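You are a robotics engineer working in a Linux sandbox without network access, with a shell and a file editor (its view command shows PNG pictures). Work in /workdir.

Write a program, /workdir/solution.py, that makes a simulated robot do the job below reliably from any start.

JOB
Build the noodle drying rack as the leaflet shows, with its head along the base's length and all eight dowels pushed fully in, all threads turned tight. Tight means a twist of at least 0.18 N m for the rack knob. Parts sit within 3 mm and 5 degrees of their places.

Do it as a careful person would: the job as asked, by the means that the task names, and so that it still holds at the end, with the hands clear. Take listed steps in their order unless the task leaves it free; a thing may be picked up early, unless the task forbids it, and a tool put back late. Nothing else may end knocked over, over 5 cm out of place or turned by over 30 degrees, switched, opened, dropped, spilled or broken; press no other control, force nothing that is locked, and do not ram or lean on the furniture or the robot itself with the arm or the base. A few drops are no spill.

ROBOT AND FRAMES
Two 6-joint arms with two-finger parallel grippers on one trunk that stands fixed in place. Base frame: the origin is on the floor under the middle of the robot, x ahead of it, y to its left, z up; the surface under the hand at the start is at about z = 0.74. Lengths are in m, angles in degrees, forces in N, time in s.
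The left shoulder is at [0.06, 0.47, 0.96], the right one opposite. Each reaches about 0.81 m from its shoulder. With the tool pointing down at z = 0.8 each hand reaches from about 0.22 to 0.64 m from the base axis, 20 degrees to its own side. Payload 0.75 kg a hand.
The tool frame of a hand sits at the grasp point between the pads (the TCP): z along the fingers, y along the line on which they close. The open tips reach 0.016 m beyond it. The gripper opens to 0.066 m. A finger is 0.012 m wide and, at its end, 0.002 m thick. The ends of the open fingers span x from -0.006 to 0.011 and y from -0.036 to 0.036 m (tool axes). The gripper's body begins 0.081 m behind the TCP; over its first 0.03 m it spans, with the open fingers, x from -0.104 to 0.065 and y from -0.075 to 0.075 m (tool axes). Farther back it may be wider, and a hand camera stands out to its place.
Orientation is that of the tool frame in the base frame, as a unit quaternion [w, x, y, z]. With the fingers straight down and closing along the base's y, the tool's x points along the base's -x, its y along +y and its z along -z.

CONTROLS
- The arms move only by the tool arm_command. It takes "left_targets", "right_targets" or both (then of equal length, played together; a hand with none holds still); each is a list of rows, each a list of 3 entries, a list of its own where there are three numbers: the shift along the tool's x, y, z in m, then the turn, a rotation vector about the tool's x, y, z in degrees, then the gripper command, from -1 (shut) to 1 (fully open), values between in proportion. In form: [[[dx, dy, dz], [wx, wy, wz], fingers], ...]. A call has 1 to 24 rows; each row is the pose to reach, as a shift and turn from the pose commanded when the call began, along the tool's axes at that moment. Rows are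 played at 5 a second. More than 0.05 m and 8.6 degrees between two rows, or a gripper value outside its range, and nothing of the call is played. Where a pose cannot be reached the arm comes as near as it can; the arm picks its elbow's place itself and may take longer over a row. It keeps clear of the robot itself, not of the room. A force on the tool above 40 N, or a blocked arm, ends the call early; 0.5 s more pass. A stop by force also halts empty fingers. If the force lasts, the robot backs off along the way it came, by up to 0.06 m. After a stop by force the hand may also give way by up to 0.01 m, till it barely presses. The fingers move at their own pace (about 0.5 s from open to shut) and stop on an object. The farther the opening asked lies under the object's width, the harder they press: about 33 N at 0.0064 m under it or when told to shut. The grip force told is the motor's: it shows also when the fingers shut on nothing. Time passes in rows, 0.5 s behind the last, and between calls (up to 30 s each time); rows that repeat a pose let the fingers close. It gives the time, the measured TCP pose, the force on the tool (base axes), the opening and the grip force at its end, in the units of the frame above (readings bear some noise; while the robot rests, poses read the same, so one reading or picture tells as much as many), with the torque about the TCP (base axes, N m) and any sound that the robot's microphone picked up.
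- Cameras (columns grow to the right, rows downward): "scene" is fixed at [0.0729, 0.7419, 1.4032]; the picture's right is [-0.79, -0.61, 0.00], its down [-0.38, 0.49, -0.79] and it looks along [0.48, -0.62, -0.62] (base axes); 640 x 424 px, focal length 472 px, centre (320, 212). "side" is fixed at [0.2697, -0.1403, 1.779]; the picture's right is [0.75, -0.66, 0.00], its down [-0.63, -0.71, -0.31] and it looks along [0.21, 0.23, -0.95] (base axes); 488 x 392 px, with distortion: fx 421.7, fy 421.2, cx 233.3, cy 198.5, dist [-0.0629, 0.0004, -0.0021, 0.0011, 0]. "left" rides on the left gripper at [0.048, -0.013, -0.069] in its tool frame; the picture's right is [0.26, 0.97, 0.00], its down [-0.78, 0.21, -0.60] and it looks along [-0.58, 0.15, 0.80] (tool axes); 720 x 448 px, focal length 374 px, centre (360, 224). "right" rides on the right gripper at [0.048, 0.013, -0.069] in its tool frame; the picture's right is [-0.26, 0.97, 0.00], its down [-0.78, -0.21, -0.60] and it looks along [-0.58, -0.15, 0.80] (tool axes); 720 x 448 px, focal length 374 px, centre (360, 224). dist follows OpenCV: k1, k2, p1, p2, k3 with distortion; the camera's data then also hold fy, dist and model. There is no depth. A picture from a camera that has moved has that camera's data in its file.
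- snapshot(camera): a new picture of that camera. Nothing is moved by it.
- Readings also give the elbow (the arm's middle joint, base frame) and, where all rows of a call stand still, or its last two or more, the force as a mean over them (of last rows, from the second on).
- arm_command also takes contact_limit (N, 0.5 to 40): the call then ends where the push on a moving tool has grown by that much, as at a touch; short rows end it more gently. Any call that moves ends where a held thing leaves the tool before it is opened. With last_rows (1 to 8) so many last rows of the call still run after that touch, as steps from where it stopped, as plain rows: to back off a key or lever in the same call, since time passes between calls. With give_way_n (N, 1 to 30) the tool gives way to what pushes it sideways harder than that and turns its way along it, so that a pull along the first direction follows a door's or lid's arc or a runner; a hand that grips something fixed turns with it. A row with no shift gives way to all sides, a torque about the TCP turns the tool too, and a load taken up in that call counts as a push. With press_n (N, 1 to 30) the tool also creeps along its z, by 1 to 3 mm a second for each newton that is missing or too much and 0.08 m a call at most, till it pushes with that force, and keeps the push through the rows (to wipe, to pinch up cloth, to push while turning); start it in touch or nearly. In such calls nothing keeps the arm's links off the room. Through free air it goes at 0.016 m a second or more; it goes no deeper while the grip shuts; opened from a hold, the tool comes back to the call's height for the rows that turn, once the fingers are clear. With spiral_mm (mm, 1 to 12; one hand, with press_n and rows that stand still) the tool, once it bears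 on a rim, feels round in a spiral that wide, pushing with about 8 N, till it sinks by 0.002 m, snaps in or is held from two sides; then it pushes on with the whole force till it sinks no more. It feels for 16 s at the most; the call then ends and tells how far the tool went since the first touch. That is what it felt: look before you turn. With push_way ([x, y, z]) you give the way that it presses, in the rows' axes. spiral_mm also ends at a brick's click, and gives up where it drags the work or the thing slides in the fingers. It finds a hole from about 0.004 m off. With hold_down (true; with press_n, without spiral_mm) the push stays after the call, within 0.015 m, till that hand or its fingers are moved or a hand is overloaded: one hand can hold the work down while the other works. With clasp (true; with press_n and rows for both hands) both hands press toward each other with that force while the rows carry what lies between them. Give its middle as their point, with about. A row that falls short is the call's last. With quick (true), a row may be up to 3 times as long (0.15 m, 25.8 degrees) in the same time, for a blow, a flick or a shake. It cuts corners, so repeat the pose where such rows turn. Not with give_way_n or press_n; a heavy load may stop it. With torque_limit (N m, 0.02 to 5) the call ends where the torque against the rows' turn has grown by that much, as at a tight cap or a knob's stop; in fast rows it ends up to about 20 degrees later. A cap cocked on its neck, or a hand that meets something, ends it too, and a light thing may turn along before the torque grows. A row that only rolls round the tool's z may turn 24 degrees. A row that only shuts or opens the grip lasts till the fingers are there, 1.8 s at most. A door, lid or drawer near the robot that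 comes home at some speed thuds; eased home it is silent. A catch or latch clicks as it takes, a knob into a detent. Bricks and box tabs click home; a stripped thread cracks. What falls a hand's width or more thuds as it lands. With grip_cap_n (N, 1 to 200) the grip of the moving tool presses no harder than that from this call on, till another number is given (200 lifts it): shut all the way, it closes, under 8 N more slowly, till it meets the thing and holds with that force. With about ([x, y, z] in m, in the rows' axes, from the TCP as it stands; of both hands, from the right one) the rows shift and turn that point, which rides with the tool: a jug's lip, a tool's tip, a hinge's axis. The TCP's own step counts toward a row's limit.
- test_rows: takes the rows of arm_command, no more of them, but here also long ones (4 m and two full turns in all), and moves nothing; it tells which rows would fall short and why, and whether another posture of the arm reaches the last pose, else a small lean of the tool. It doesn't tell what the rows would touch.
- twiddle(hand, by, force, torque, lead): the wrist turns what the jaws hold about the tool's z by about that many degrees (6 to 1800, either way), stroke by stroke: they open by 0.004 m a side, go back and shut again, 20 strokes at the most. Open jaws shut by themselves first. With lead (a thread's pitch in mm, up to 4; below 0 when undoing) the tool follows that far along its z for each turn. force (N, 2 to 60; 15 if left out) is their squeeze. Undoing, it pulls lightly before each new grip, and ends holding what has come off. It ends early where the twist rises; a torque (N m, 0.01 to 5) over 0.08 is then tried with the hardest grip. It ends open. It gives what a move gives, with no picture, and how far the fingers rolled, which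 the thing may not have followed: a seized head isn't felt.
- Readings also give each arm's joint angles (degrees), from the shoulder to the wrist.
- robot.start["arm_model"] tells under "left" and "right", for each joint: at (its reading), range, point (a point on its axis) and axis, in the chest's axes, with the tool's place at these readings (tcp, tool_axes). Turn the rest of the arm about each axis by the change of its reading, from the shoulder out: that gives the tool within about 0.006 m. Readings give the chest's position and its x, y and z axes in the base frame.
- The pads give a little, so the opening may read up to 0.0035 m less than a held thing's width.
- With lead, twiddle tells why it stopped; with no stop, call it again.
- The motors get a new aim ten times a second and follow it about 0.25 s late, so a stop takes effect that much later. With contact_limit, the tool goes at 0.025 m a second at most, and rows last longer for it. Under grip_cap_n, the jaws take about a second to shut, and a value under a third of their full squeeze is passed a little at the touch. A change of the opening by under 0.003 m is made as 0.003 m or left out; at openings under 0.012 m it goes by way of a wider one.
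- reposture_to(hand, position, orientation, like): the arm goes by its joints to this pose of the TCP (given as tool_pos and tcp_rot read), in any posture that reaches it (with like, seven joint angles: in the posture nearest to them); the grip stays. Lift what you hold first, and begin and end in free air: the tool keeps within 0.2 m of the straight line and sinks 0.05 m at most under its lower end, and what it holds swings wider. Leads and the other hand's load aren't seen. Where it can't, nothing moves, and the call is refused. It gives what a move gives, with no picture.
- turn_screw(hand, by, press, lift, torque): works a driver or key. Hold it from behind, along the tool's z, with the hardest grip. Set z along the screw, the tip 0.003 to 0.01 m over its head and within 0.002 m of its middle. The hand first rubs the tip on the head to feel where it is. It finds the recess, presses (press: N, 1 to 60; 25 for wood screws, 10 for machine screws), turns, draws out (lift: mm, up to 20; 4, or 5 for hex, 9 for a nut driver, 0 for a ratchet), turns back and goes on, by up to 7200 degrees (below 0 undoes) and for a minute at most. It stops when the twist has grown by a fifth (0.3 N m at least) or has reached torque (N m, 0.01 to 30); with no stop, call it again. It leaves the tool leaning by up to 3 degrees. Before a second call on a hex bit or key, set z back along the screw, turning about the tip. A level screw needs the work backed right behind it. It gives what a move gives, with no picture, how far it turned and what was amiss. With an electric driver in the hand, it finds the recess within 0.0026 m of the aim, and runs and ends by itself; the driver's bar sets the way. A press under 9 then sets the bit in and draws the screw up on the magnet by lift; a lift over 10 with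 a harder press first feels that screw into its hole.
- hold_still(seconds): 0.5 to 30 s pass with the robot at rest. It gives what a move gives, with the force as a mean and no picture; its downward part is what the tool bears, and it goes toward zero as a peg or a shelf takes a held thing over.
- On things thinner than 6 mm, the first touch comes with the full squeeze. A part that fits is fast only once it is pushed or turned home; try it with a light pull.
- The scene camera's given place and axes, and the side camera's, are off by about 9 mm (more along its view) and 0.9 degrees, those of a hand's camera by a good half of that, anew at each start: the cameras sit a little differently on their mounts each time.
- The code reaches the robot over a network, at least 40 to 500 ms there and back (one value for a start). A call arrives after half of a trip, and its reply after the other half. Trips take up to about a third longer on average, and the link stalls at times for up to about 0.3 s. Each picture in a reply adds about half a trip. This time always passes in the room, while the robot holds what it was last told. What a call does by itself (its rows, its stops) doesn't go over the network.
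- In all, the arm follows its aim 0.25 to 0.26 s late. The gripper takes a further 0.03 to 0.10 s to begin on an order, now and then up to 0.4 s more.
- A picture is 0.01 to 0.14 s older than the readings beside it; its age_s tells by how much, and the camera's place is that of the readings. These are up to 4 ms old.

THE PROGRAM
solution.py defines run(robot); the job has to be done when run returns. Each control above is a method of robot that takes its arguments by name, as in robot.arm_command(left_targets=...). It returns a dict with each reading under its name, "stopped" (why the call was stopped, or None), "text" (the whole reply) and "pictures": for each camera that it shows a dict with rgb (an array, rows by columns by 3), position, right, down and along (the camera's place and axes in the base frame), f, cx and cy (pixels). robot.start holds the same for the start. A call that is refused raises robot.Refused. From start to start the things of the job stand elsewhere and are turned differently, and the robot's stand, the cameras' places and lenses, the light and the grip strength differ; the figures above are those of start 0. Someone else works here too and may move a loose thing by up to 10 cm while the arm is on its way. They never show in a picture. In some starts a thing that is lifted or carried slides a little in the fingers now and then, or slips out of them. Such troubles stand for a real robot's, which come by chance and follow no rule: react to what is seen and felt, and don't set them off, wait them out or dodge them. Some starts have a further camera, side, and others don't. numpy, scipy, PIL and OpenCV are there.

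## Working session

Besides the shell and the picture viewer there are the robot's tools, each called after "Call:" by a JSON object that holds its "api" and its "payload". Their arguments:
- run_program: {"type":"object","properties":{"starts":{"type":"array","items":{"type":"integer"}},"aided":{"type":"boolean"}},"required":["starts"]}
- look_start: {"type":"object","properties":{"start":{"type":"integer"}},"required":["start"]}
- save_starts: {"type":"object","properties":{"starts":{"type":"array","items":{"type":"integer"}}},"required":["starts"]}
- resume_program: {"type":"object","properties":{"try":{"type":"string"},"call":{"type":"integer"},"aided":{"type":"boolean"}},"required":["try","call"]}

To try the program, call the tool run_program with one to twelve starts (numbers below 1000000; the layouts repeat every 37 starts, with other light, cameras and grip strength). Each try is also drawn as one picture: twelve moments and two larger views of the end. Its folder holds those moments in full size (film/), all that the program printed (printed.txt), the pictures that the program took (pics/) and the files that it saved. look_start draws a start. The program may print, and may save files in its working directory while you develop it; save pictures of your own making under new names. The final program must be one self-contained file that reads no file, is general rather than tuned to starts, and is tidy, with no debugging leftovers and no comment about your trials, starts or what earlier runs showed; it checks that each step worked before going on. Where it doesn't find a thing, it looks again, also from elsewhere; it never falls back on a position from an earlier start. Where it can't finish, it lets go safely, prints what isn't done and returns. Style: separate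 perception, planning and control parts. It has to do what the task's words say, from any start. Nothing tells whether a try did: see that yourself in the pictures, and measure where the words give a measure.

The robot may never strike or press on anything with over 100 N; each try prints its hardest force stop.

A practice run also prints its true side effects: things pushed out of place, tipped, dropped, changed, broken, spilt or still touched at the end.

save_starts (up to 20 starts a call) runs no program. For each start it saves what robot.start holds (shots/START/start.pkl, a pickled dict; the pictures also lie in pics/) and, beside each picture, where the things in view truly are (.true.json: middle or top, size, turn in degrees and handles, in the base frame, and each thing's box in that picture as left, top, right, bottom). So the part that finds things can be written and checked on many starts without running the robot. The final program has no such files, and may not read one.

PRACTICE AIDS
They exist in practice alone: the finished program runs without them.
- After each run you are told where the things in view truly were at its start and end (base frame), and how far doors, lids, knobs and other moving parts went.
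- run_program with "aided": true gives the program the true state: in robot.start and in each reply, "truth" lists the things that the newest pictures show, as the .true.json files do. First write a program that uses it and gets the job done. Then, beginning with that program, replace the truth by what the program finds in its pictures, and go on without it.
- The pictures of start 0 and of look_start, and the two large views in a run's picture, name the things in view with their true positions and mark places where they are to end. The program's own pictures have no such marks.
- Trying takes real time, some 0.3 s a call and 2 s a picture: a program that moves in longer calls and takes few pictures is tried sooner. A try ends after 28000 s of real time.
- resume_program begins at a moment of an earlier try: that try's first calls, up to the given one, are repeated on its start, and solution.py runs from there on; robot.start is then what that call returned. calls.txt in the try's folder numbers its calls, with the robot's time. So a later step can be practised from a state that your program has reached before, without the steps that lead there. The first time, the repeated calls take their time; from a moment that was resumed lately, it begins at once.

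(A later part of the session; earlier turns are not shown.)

View /workdir/runs/054_start119/film.png

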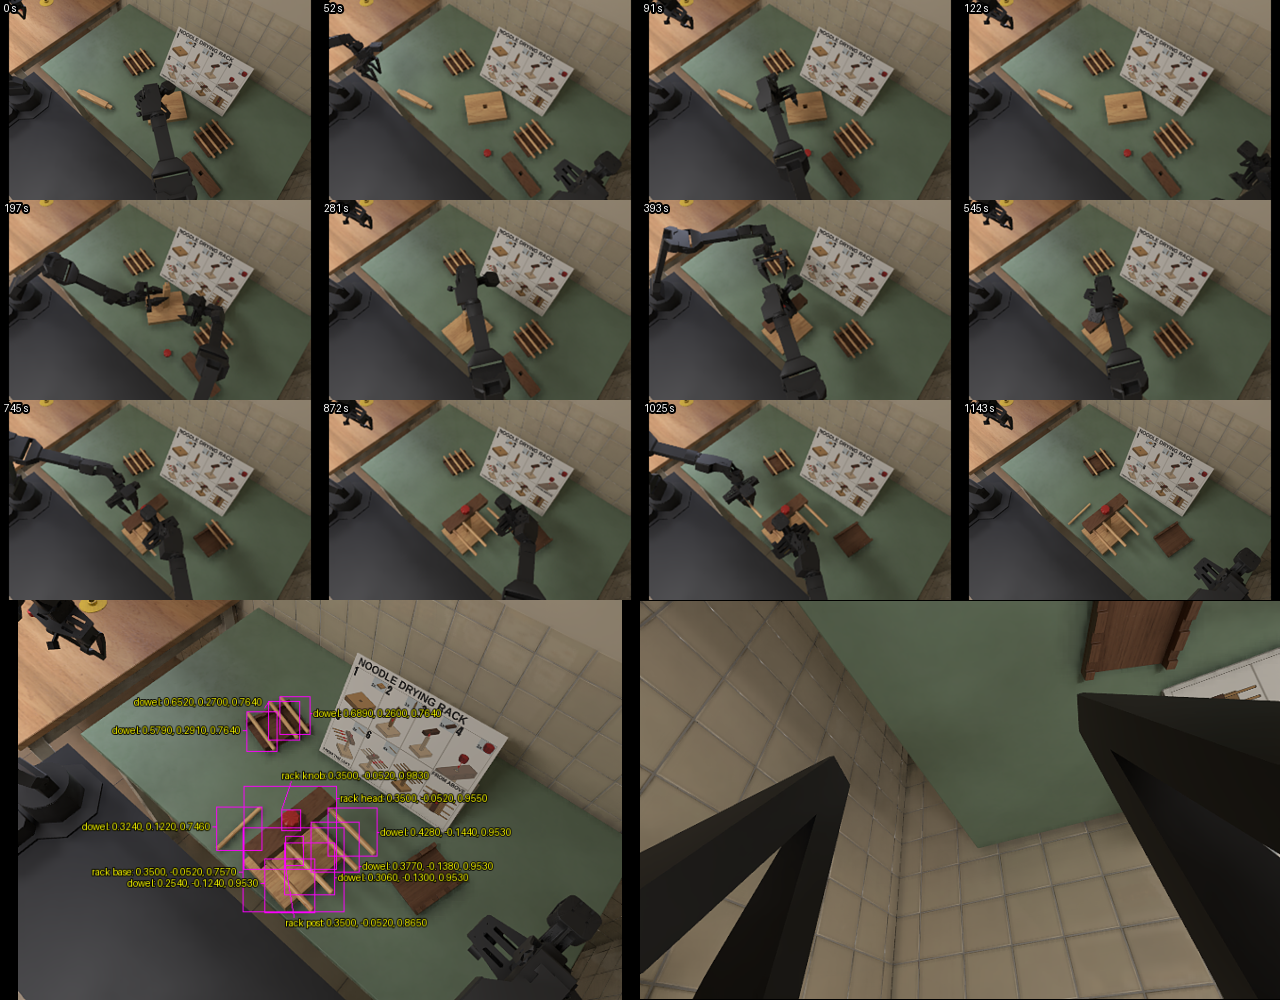

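```bash
cd /workdir/dev; cat src/g_job.py
```

```text
# ================================================================================ the job

class Job:
    """The steps of the leaflet. Each can be taken up again after a trouble."""
    MIDDLE = np.array([0.5, 0.0, TABLE_Z + 0.02])
    SIDE_PLACES = ((0.37, 0.2), (0.38, 0.38), (0.57, 0.36), (0.58, 0.2))

    def __init__(self, robot):
        link = Link(robot)
        self.arms = [Arm(link, side) for side in ('left', 'right')]
        self.cameras = {arm: Camera(arm) for arm in self.arms}
        self.world = World(self.arms)
        self.overviews = {arm: [] for arm in self.arms}
        self.doubted = []

    # ---------------------------------------------------------------- getting about

    def travel(self, arm, goal):
        self.check_holds()
        if not self.world.held(arm):
            arm.opening = FULL_GAP
        clearance = Clearance(arm, self.world, max(arm.opening, arm.gap()))
        arm.travel(plan_route(arm, clearance, goal))

    def go(self, arm, tool, then):
        """Travels to a pose, with the wrist turned as it suits the pose that is to come after it."""
        self.travel(arm, arm.solve(tool, arm.kin.inverse(then)))

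    def park(self, arm):
        if np.abs(arm.joints() - park_posture(arm)).max() > 6:
            self.travel(arm, park_posture(arm))

    def park_all(self):
        for arm in sorted(self.arms, key=lambda arm: -arm.tool()[2, 3]):
            self.park(arm)

    def check_holds(self):
        for arm in self.arms:
            thing = self.world.held(arm)
            if thing and not arm.grips(GRIPS[thing.shape].width):
                self.world.lose(thing)
                raise Trouble(f'the {thing.name} slipped out of the {arm.side} hand')

    # ---------------------------------------------------------------- looking

    def look_over(self, arm, centre, count):
        """Views of a point of the table from postures that have not been used yet."""
        self.park(self.world.other(arm))
        views = []
        for q in plan_overviews(arm, self.world, np.array(centre), count, self.overviews[arm]):
            self.overviews[arm].append(q)
            self.travel(arm, q)
            views.append(self.cameras[arm].view())
        return views

    def look_to_the_side(self, arm):
        side = np.sign(arm.kin.shoulder[1])
        return [view for x, y in self.SIDE_PLACES for view in self.look_over(arm, (x, side * y, TABLE_Z), 1)]

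    def find_base(self):
        for arm in self.arms * 3:
            for view in self.look_over(arm, self.MIDDLE, 1):
                for _, T in likely_poses([view], BASE, count=1, least=0.55):
                    return T
        raise Trouble('the base is not to be seen')

    def survey(self):
        """Calibrates the arms and their cameras on the base, and finds all the things."""
        world = self.world
        world.things, world.fitted, world.lost = [], [], []
        for arm in self.arms:
            arm.anchor()
        self.park_all()
        centre, central, views = self.find_base()[:3, 3], [], []
        for arm in self.arms:
            central += self.look_over(arm, centre, 6)
            views += self.look_to_the_side(arm)
        views += central
        rough = [found for view in central for found in likely_poses([view], BASE, count=1)]
        for _, T in sorted(rough, key=lambda found: -found[0])[:3]:
            base = Thing(BASE, T)
            calibrate_on(world, central, [base], 0.02, 3)
            if calibrate_on(world, central, [base], 0.003, 0.5):
                break
        else:
            raise Trouble('the pictures of the base do not agree')
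        for view in views:
            view.relocate()
        world.place(BASE, base.T)
        world.fitted.append(world.one(BASE))
        find_missing(world, views)
        calibrate_on(world, views, world.all(BASE, HEAD, POST), 0.002, 0.3)
        world.front = table_front(views, world.scenery())

    def find_all(self):
        """Looks for what is missing: first where it was last, then all over the table."""
        world = self.world
        free = [arm for arm in self.arms if not world.held(arm)]
        for wide in (False, False, True, True):
            views = []
            for place in {tuple(thing.T[:2, 3].round(1)) for thing in world.lost}:
                arm = min(free, key=lambda arm: norm(arm.kin.shoulder[:2] - place))
                views += self.look_over(arm, (*place, TABLE_Z), 3)
            for arm in free if wide and world.keep_out() else ():
                views += self.look_over(arm, self.MIDDLE, 2) + self.look_to_the_side(arm)
            if views:
                find_missing(world, views)
        if world.keep_out():
            raise Trouble('not to be seen: ' + ', '.join(shape.name for shape in world.COUNTS if world.missing(shape)))

    def watch(self, arm, centre, subjects, across, earlier=()):
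        """A close view of things around a point, across some directions and the earlier views."""
        sights = [unit(centre - view.T[:3, 3]) for view in earlier]
        self.travel(arm, plan_close_view(arm, self.world, centre, subjects, [*across, *sights]))
        return self.cameras[arm].view()

    def locate(self, views, things, hands=()):
        """Updates things from close views. The first must show, or it counts as lost."""
        bodies = measure(self.world, views, things, hands)
        if not bodies[0].confirmed():
            self.world.lose(things[0])
            raise Trouble(f'the {things[0].name} is not where it was')
        for thing, body in list(zip(things, bodies))[::-1]:
            if body.confirmed():
                self.world.move(thing, body.T)
        return bodies

    # ---------------------------------------------------------------- taking and putting down

    def close_on(self, grasp):
        arm, thing, tool = grasp.arm, grasp.thing, grasp.thing.T @ grasp.turn @ grasp.hold
        self.world.tried.append((arm, tool))
        self.park(self.world.other(arm))
        self.go(arm, backed(tool, STAND_OFF), tool)
        for _ in range(3):
            self.locate([self.cameras[arm].view()], self.world.company(thing))
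            tool = thing.T @ grasp.turn @ grasp.hold
            if norm(arm.short_of(backed(tool, STAND_OFF))) < 0.008:
                break
            arm.glide(backed(tool, STAND_OFF))
        try:
            self.pinch(arm, tool, grasp.grip, thing)
        except Trouble:
            self.world.lose(thing)
            raise

    def pinch(self, arm, tool, grip, thing):
        """Moves the opened fingers in, to a tool pose, and shuts them on a thing."""
        try:
            arm.opening = grip.opening
            for goal, tolerance, step, loose in ((backed(tool, 0.03), 0.0012, 0.01, 1), (tool, 0.001, 0.006, 0)):
                arm.settle(goal, tolerance, step, loose * tool[:3, 2])
                if thing not in self.world.fitted:
                    self.check_unmoved(arm, thing)
            arm.set_opening(0)
            if not arm.grips(grip.width):
                raise Trouble(f'the fingers did not close on the {thing.name}')
        except Trouble:
            self.withdraw(arm, grip.opening)
            raise

    def check_unmoved(self, arm, thing):
        """A thing may be moved while a hand comes. These last views are poor, so they raise a
        doubt about each thing only once."""
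        if thing not in self.doubted:
            body, = measure(self.world, [self.cameras[arm].view()], [thing], self.world.other(arm).hand())
            if not body.unmoved():
                self.doubted.append(thing)
                raise Trouble(f'the {thing.name} seems to have been moved')

    def take(self, grasp):
        self.close_on(grasp)
        grasp.thing.holder, grasp.thing.local = grasp.arm, inv(grasp.hold)
        grasp.arm.glide(plan_lift(self.world, grasp.arm), 0.012)
        self.check_holds()

    def withdraw(self, arm, opening):
        arm.relax()
        arm.set_opening(opening)
        self.draw_back(arm)

    @staticmethod
    def draw_back(arm):
        for distance in (0.06, 0.04, 0.02):
            with suppress(NoPlan):
                return arm.glide(backed(arm.tool(), distance), 0.012)

    def let_go(self, thing):
        arm = thing.holder
        thing.hand_over(None)
        self.withdraw(arm, GRIPS[thing.shape].opening)

    def set_aside(self, thing, seat=None, reserved=()):
        """Puts a thing on a free spot of the table from which it can be taken to its seat."""
        grasp, spot = plan_spot(self.world, thing, seat, reserved)
        arm = grasp.arm
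        if not thing.holder:
            self.take(grasp)
        self.park(self.world.other(arm))
        tool = spot @ inv(thing.local)
        self.go(arm, shifted(tool, LIFT), tool)
        arm.settle(shifted(tool, 0.012 * EZ), 0.002)
        arm.glide(shifted(tool, -0.003 * EZ), 0.003, in_touch=True)
        self.check_holds()
        self.let_go(thing)
        thing.T = levelled(thing.T, MIDDLE_HEIGHT[thing.shape])

    def slide(self, thing, grasp, way):
        """Moves a thing over the table by taking the part that is grasped along a way."""
        world, arm, height = self.world, grasp.arm, MIDDLE_HEIGHT[thing.shape]
        self.close_on(grasp)
        hold, tools = inv(thing.T) @ arm.tool(), way @ grasp.turn @ grasp.hold
        try:
            drag(arm, shifted(tools, (arm.tool()[2, 3] - tools[0, 2, 3]) * EZ))
        finally:
            world.move(thing, levelled(arm.tool() @ inv(hold), height))
            self.withdraw(arm, FULL_GAP)
            self.park(arm)
            views, parts = self.look_over(arm, thing.T[:3, 3], 2), world.company(thing)
            world.move(thing, search(views, thing.shape, thing.T, lying_doubt(0.012, 6), world.scenery(parts)))
            self.locate(views, parts)
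            world.move(thing, levelled(thing.T, height))

    def fetch(self, part, seat):
        """Gets a part into a hand so that it can be fitted."""
        if part.shape is HEAD and not part.holder and least_pick_cost(self.world, part) == np.inf:
            self.slide(part, *plan_pull(self.world, part, seat))
        try:
            grasp = plan_turn(self.world, part, seat) if part.holder else plan_grasp(self.world, part, seat)
        except NoPlan:
            in_the_way, room = plan_room(self.world, part, seat)
            for other in in_the_way:
                self.set_aside(other, reserved=[room])
            self.set_aside(part, seat)
            grasp = plan_grasp(self.world, part, seat)
        if not part.holder:
            self.take(grasp)

    # ---------------------------------------------------------------- fitting

    def present(self, part, seat, looks):
        """Holds a part before its seat and measures both, with so many looks by the other hand or,
        if need be, two more."""
        world, arm = self.world, part.holder
        part.local = part.local @ inv(plan_turn(world, part, seat))
        self.go(arm, seat.place(seat.hover) @ inv(part.local), seat.place() @ inv(part.local))
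        views, centre = [self.cameras[arm].view()], seat.leading_end(seat.hover - 0.015)
        for _ in range(looks + 2):
            views.append(self.watch(world.other(arm), centre, [part, seat.parent], [seat.way], views))
            self.check_holds()
            if len(views) > looks:
                body = self.locate(views, [seat.parent, part], arm.hand())[1]
                if body.confirmed() and body.ends_found(0.35):
                    return
        self.set_aside(part, seat)
        world.lose(part)
        raise Trouble(f'the {part.name} is not seen well in the hand')

    def line_up(self, part, seat):
        part.holder.settle(seat.aim(seat.hover) @ inv(part.local), 0.002)
        part.holder.settle(seat.aim(seat.depth + 0.004) @ inv(part.local), step=0.005, loose=seat.way)

    def advance(self, part, seat, short, wiggles=()):
        """Moves a part in till it is so far short of home, and wiggles it where it catches."""
        part.holder.glide(seat.aim(short) @ inv(part.local), 0.003, in_touch=True)
        for radius in wiggles:
            self.check_holds()
            if seat.offset(part.T)[0] > max(short, 0) + 0.0025:
                wiggle(part.holder, radius)
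        self.check_holds()

    def back_out(self, part, seat):
        seat.misses += 1
        part.holder.glide(seat.place(seat.hover) @ inv(part.local), 0.004, in_touch=True)

    def inspect(self, seat, part, views):
        """How far the part is short of home and off its way, by the pictures."""
        parent, body = measure(self.world, views, [seat.parent, part])
        if parent.confirmed():
            self.world.move(seat.parent, parent.T)
        if not body.confirmed():
            return None
        part.T = body.T
        return seat.offset(part.T)

    def fit_part(self, seat):
        """Fits the post, the head or the knob, which all slide into place."""
        part = self.world.one(seat.shape)
        self.fetch(part, seat)
        arm = part.holder
        self.present(part, seat, 2)
        slack = max(0.003, seat.depth / 4)
        try:
            self.line_up(part, seat)
            self.check_unmoved(self.world.other(arm), seat.parent)
            for short, enough in ((seat.depth - 0.007, seat.depth - 0.004), (-0.003, slack)):
                self.advance(part, seat, short, (0.002, 0.004, 0.006))
                if seat.offset(part.T)[0] > enough:
                    raise Trouble(f'the {part.name} did not go in')
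        except Trouble:
            if part.holder:
                self.back_out(part, seat)
            raise
        self.let_go(part)
        offset = self.inspect(seat, part, [self.cameras[arm].view() for arm in (self.world.other(arm), arm)])
        if offset is None:
            self.world.lose(part)
        if offset is None or offset[0] > slack or offset[1] > 0.007:
            raise Trouble(f'the {part.name} is not in its place')
        self.world.put_in(part, seat)

    def bring_within_reach(self):
        """Slides the base, by its post, to where the arms can do the rest."""
        world, base = self.world, self.world.one(BASE)
        for slides_made in range(6):
            base.T = nearest_turn(base.T, HALF_TURNS, np.eye(4))
            world.one(POST).T = base.T @ POST_ON_BASE
            way, in_the_way = plan_station(world, 1.5 + 0.7 * slides_made)
            if way is None:
                return
            head = Thing(HEAD, way[-1] @ POST_ON_BASE @ HEAD_ON_POST)
            seats = {HEAD: head_seat(Thing(POST, way[-1] @ POST_ON_BASE)), KNOB: knob_seat(head)}
            for part in in_the_way:
                with suppress(NoPlan):
                    self.set_aside(part, seats[part.shape], [Thing(BASE, T) for T in way[::2]])
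            grasp, way = plan_base_slide(world, way)
            if not grasp:
                raise NoPlan('no hand can slide the base')
            self.slide(base, grasp, way)
        raise Trouble('the base does not get to its place')

    def twist_knob(self, twist, off_axis=0.0):
        """Lets a hand twist the knob, with the pads so far to the side of its axis."""
        head, knob, opening = self.world.one(HEAD), self.world.one(KNOB), GRIPS[KNOB].opening
        arm = min(self.arms, key=lambda arm: twisting_cost(arm, head.T))
        self.park(self.world.other(arm))
        self.go(arm, before_knob(arm, head.T), over_knob(arm, head.T))
        self.locate([self.cameras[arm].view()], [head, knob])
        tool = over_knob(arm, head.T) @ pose(p=-off_axis * EX)
        arm.opening = opening
        try:
            arm.settle(backed(over_knob(arm, head.T, 8), 0.03), 0.0015)
            arm.settle(tool, 0.0008, 0.006)
            twist(arm, arm.solve(tool), opening - 0.005)
        finally:
            arm.relax()
            arm.set_opening(opening)
            arm.roll(0)
            arm.glide(before_knob(arm, head.T), 0.008)
        return arm

    def tighten_knob(self, seat):
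        """Screws the knob down, then tight. If it resists before it is down, it has jammed and is undone."""
        world, knob = self.world, self.world.one(KNOB)
        arm = self.twist_knob(screw_down)
        knob.T = seat.place(-THREAD_TRAVEL / 2)
        view = self.watch(world.other(arm), seat.leading_end(), [knob, seat.parent], [seat.way] * 2)
        offset = self.inspect(seat, knob, [view, self.cameras[arm].view()])
        if offset is None:
            raise Trouble('the knob is not seen well')
        if offset[0] > 0.002 - THREAD_TRAVEL:
            self.twist_knob(unscrew)
            raise Trouble('the knob jammed on its thread')
        knob.T = seat.place(-THREAD_TRAVEL)
        self.twist_knob(screw_tight, PAD_MIDDLE)

    @contextmanager
    def backed_up(self, backer, seat):
        """Keeps a hand's fingertips against the head, opposite a seat."""
        tool = plan_backing(self.world, backer, seat)
        self.go(backer, shifted(backed(tool, 0.04), 0.02 * seat.way), tool)
        head, = measure(self.world, [self.cameras[backer].view()], [seat.parent], self.world.other(backer).hand())
        if not head.confirmed():
            raise Trouble(f'the {backer.side} hand does not see the head')
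        tool = head.T @ inv(seat.parent.T) @ tool
        backer.opening = BACKING_OPENING
        try:
            backer.settle(shifted(tool, 0.007 * seat.way), 0.002)
            backer.settle(tool, 0.001, 0.003)
            yield
        finally:
            backer.glide(shifted(backed(backer.tool(), 0.045), 0.005 * seat.way), 0.01)

    def push_in(self, dowel, seat):
        """Pushes a dowel home, with the other hand holding against it. The hand lets go only if
        it gets there; if not, it draws the dowel back. One that has left the fingers may still stick."""
        arm, backer, grip = dowel.holder, self.world.other(dowel.holder), GRIPS[DOWEL]
        backing = backer.tool()

        def short():
            return seat.offset(dowel.T)[0] - backer.short_of(backing) @ seat.way

        try:
            if short() > seat.depth:
                self.line_up(dowel, seat)
                self.advance(dowel, seat, seat.depth - 0.005)
            for _ in range(4):
                before = short()
                stopped = press_between(arm, backer, seat.way, before, before - seat.depth + 0.007)
                if not 0.005 < short() < before - 0.002:
                    break
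            if short() > 0.005 or not stopped:
                raise Trouble('the dowel did not go into its hole')
        except Trouble:
            if arm.grips(grip.width):
                self.back_out(dowel, seat)
                raise
        self.world.put_in(dowel, seat)
        arm.set_opening(grip.opening)

    def push_again(self, arm, seat):
        """Takes hold of the dowel that sticks in a seat and pushes it further."""
        dowel, grip = seat.part, GRIPS[DOWEL]
        tool = dowel.T @ grip.holds[0]
        self.go(arm, backed(tool, 0.04), tool)
        with self.backed_up(self.world.other(arm), seat):
            self.pinch(arm, tool, grip, dowel)
            self.world.take_out(seat)
            dowel.hand_over(arm)
            self.push_in(dowel, seat)
        self.draw_back(arm)

    def check_dowel(self, arm, seat):
        """Tells whether the dowel that sticks in a seat is fully in. It takes two views that
        agree to say that it is not."""
        world, dowel, views, shorts = self.world, seat.part, [], []
        self.park(world.other(arm))
        for _ in range(5):
            views.append(self.watch(arm, seat.place(0.025)[:3, 3], [dowel, seat.parent], [seat.way] * 3, views))
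            self.locate(views[-1:], [seat.parent])
            short = stand_out(world, views[-1], seat)
            if short is None:
                continue
            if short < 0.0012 or any(abs(short - earlier) < 0.002 for earlier in shorts):
                dowel.T = seat.place(max(short, 0))
                return short < 0.0012
            shorts.append(short)
        if shorts:
            raise Trouble("the dowel's end is not seen well")
        world.take_out(seat)
        world.lose(dowel)
        raise Trouble('the dowel does not stick in its hole')

    def fit_dowel(self, seat, later_seats):
        world = self.world
        arm = next(arm for arm in self.arms if arm.side in seat.sides)
        if not seat.part:
            held = [dowel for dowel in world.all(DOWEL) if dowel.holder]
            dowel = held[0] if held else plan_dowels(world, [seat, *later_seats])[1]
            self.fetch(dowel, seat)
            self.present(dowel, seat, 1)
            with self.backed_up(world.other(arm), seat):
                self.push_in(dowel, seat)
            self.draw_back(arm)
        if not self.check_dowel(arm, seat):
            self.push_again(arm, seat)
            if not self.check_dowel(arm, seat):
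                raise Trouble('the dowel is not fully in')

    # ---------------------------------------------------------------- the order of work

    def steps(self):
        world = self.world
        yield 'looking over the table', self.survey
        yield 'finding all parts', self.find_all
        seat = post_seat(world.one(BASE))
        yield 'the post into the base', lambda: self.fit_part(seat)
        yield 'the base within reach', self.bring_within_reach
        seat = head_seat(world.one(POST))
        yield 'the head onto the post', lambda: self.fit_part(seat)
        seat = knob_seat(world.one(HEAD))
        yield 'the knob onto the stud', lambda: self.fit_part(seat)
        yield 'the knob tight', lambda: self.tighten_knob(seat)
        orders = [[dowel_seat(world.one(HEAD), face, along) for face, along in product(faces, HOLES_ALONG_HEAD)]
                  for faces in ((1, -1), (-1, 1))]
        seats = min(orders, key=lambda seats: plan_dowels(world, seats)[0])
        for i, seat in enumerate(seats):
            yield seat.name, lambda: self.fit_dowel(seat, seats[i + 1:])
        for seat in seats[-2::-1]:
            yield f'a last look at {seat.name}', lambda: self.fit_dowel(seat, [])
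        yield 'the hands clear', self.park_all

    def give_up(self):
        """Puts down what the hands hold and takes them out of the way."""
        for arm in self.arms * 2:
            with suppress(Trouble):
                self.check_holds()
                if self.world.held(arm):
                    self.set_aside(self.world.held(arm))
            with suppress(Trouble):
                self.park(arm)

    def run(self):
        for name, step in self.steps():
            self.world.tried.clear()
            for _ in range(7):
                with suppress(Trouble):
                    self.check_holds()
                try:
                    if self.world.lost:
                        self.find_all()
                    step()
                    break
                except Trouble as trouble:
                    print(f'{name}: {trouble}')
            else:
                self.give_up()
                print(f'Not done: {name} and all that follows it.')
                return
        print('The rack is built.')


def run(robot):
    Job(robot).run()
```

```bash
cd /workdir/dev; sed -n '425,545p' ../runs/054_start119/calls.txt | cut -c1-150; ls ../runs/054_start119/pics | grep png | tail -50 | tr '\n' ' '
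```

```text
425 901.0 s arm_command
426 903.2 s arm_command
427 904.4 s arm_command
428 905.6 s arm_command
429 906.8 s arm_command
430 908.0 s arm_command
431 909.2 s arm_command
432 910.4 s arm_command
433 911.6 s arm_command
434 913.4 s arm_command
435 914.8 s arm_command
436 917.2 s arm_command
437 919.6 s arm_command
438 924.8 s arm_command
439 929.0 s arm_command
440 929.0 s snapshot
441 933.7 s arm_command
442 939.1 s arm_command
443 939.2 s snapshot
444 942.5 s arm_command
445 942.6 s snapshot
446 945.3 s arm_command
447 946.9 s arm_command
448 948.5 s arm_command
449 948.5 s snapshot
450 950.2 s arm_command
451 952.8 s arm_command
452 957.2 s arm_command
453 957.3 s snapshot
454 962.2 s arm_command
455 962.3 s snapshot
456 967.5 s arm_command
457 967.6 s snapshot
458 969.6 s arm_command
459 969.7 s snapshot
460 974.0 s arm_command
461 974.1 s snapshot
462 979.3 s arm_command
463 979.6 s snapshot
464 982.5 s arm_command
465 984.1 s arm_command
466 985.6 s arm_command
467 987.6 s arm_command
468 989.2 s arm_command
469 990.9 s arm_command
470 992.4 s arm_command
471 994.6 s arm_command
472 996.2 s arm_command
473 997.8 s arm_command
474 999.4 s arm_command
475 1001.0 s arm_command
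476 1003.1 s arm_command
477 1004.3 s arm_command
478 1005.5 s arm_command
479 1006.7 s arm_command
480 1008.5 s arm_command
481 1011.0 s arm_command
482 1013.5 s arm_command
483 1015.0 s arm_command
484 1015.1 s snapshot
485 1019.4 s arm_command
486 1019.5 s snapshot
487 1024.7 s arm_command
488 1024.8 s snapshot
489 1026.7 s arm_command
490 1026.8 s snapshot
491 1031.0 s arm_command
492 1031.1 s snapshot
493 1035.6 s arm_command
494 1035.7 s snapshot
495 1038.6 s arm_command
496 1040.6 s arm_command
497 1042.8 s arm_command
498 1044.9 s arm_command
499 1046.1 s arm_command
500 1047.3 s arm_command
501 1048.5 s arm_command
502 1050.3 s arm_command
503 1053.0 s arm_command
504 1055.5 s arm_command
505 1057.2 s arm_command
506 1057.2 s snapshot
507 1061.6 s arm_command
508 1061.6 s snapshot
509 1067.0 s arm_command
510 1067.0 s snapshot
511 1069.9 s arm_command
512 1071.9 s arm_command
513 1073.5 s arm_command
514 1075.3 s arm_command
515 1077.5 s arm_command
516 1079.1 s arm_command
517 1080.7 s arm_command
518 1082.3 s arm_command
519 1084.5 s arm_command
520 1085.7 s arm_command
521 1086.9 s arm_command
522 1088.1 s arm_command
523 1089.9 s arm_command
524 1092.5 s arm_command
525 1094.9 s arm_command
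526 1096.5 s arm_command
527 1096.8 s snapshot
528 1101.7 s arm_command
529 1101.8 s snapshot
530 1107.3 s arm_command
531 1107.4 s snapshot
532 1109.4 s arm_command
533 1109.4 s snapshot
534 1114.4 s arm_command
535 1114.5 s snapshot
536 1120.0 s arm_command
537 1120.0 s snapshot
538 1124.9 s arm_command
539 1129.1 s arm_command
540 1131.5 s arm_command
541 1133.9 s arm_command
542 1135.1 s arm_command
543 1136.5 s arm_command
544 1138.9 s arm_command
545 1143.3 s arm_command
332_right.png 336_right.png 338_left.png 340_left.png 362_right.png 364_right.png 367_right.png 369_right.png 373_right.png 376_left.png 378_left.png 403_right.png 405_right.png 409_right.png 412_right.png 416_right.png 419_left.png 421_left.png 448_right.png 450_right.png 453_right.png 455_right.png 460_right.png 462_left.png 464_left.png 490_right.png 493_left.png 495_left.png 499_left.png 503_left.png 505_right.png 507_right.png 510_left.png 512_right.png 514_right.png 535_left.png 537_right.png 540_right.png 542_left.png 544_right.png 546_right.png 558_left.png 560_right.png 562_right.png 580_left.png 582_right.png 584_right.png 586_left.png 588_right.png 590_right.png 
```

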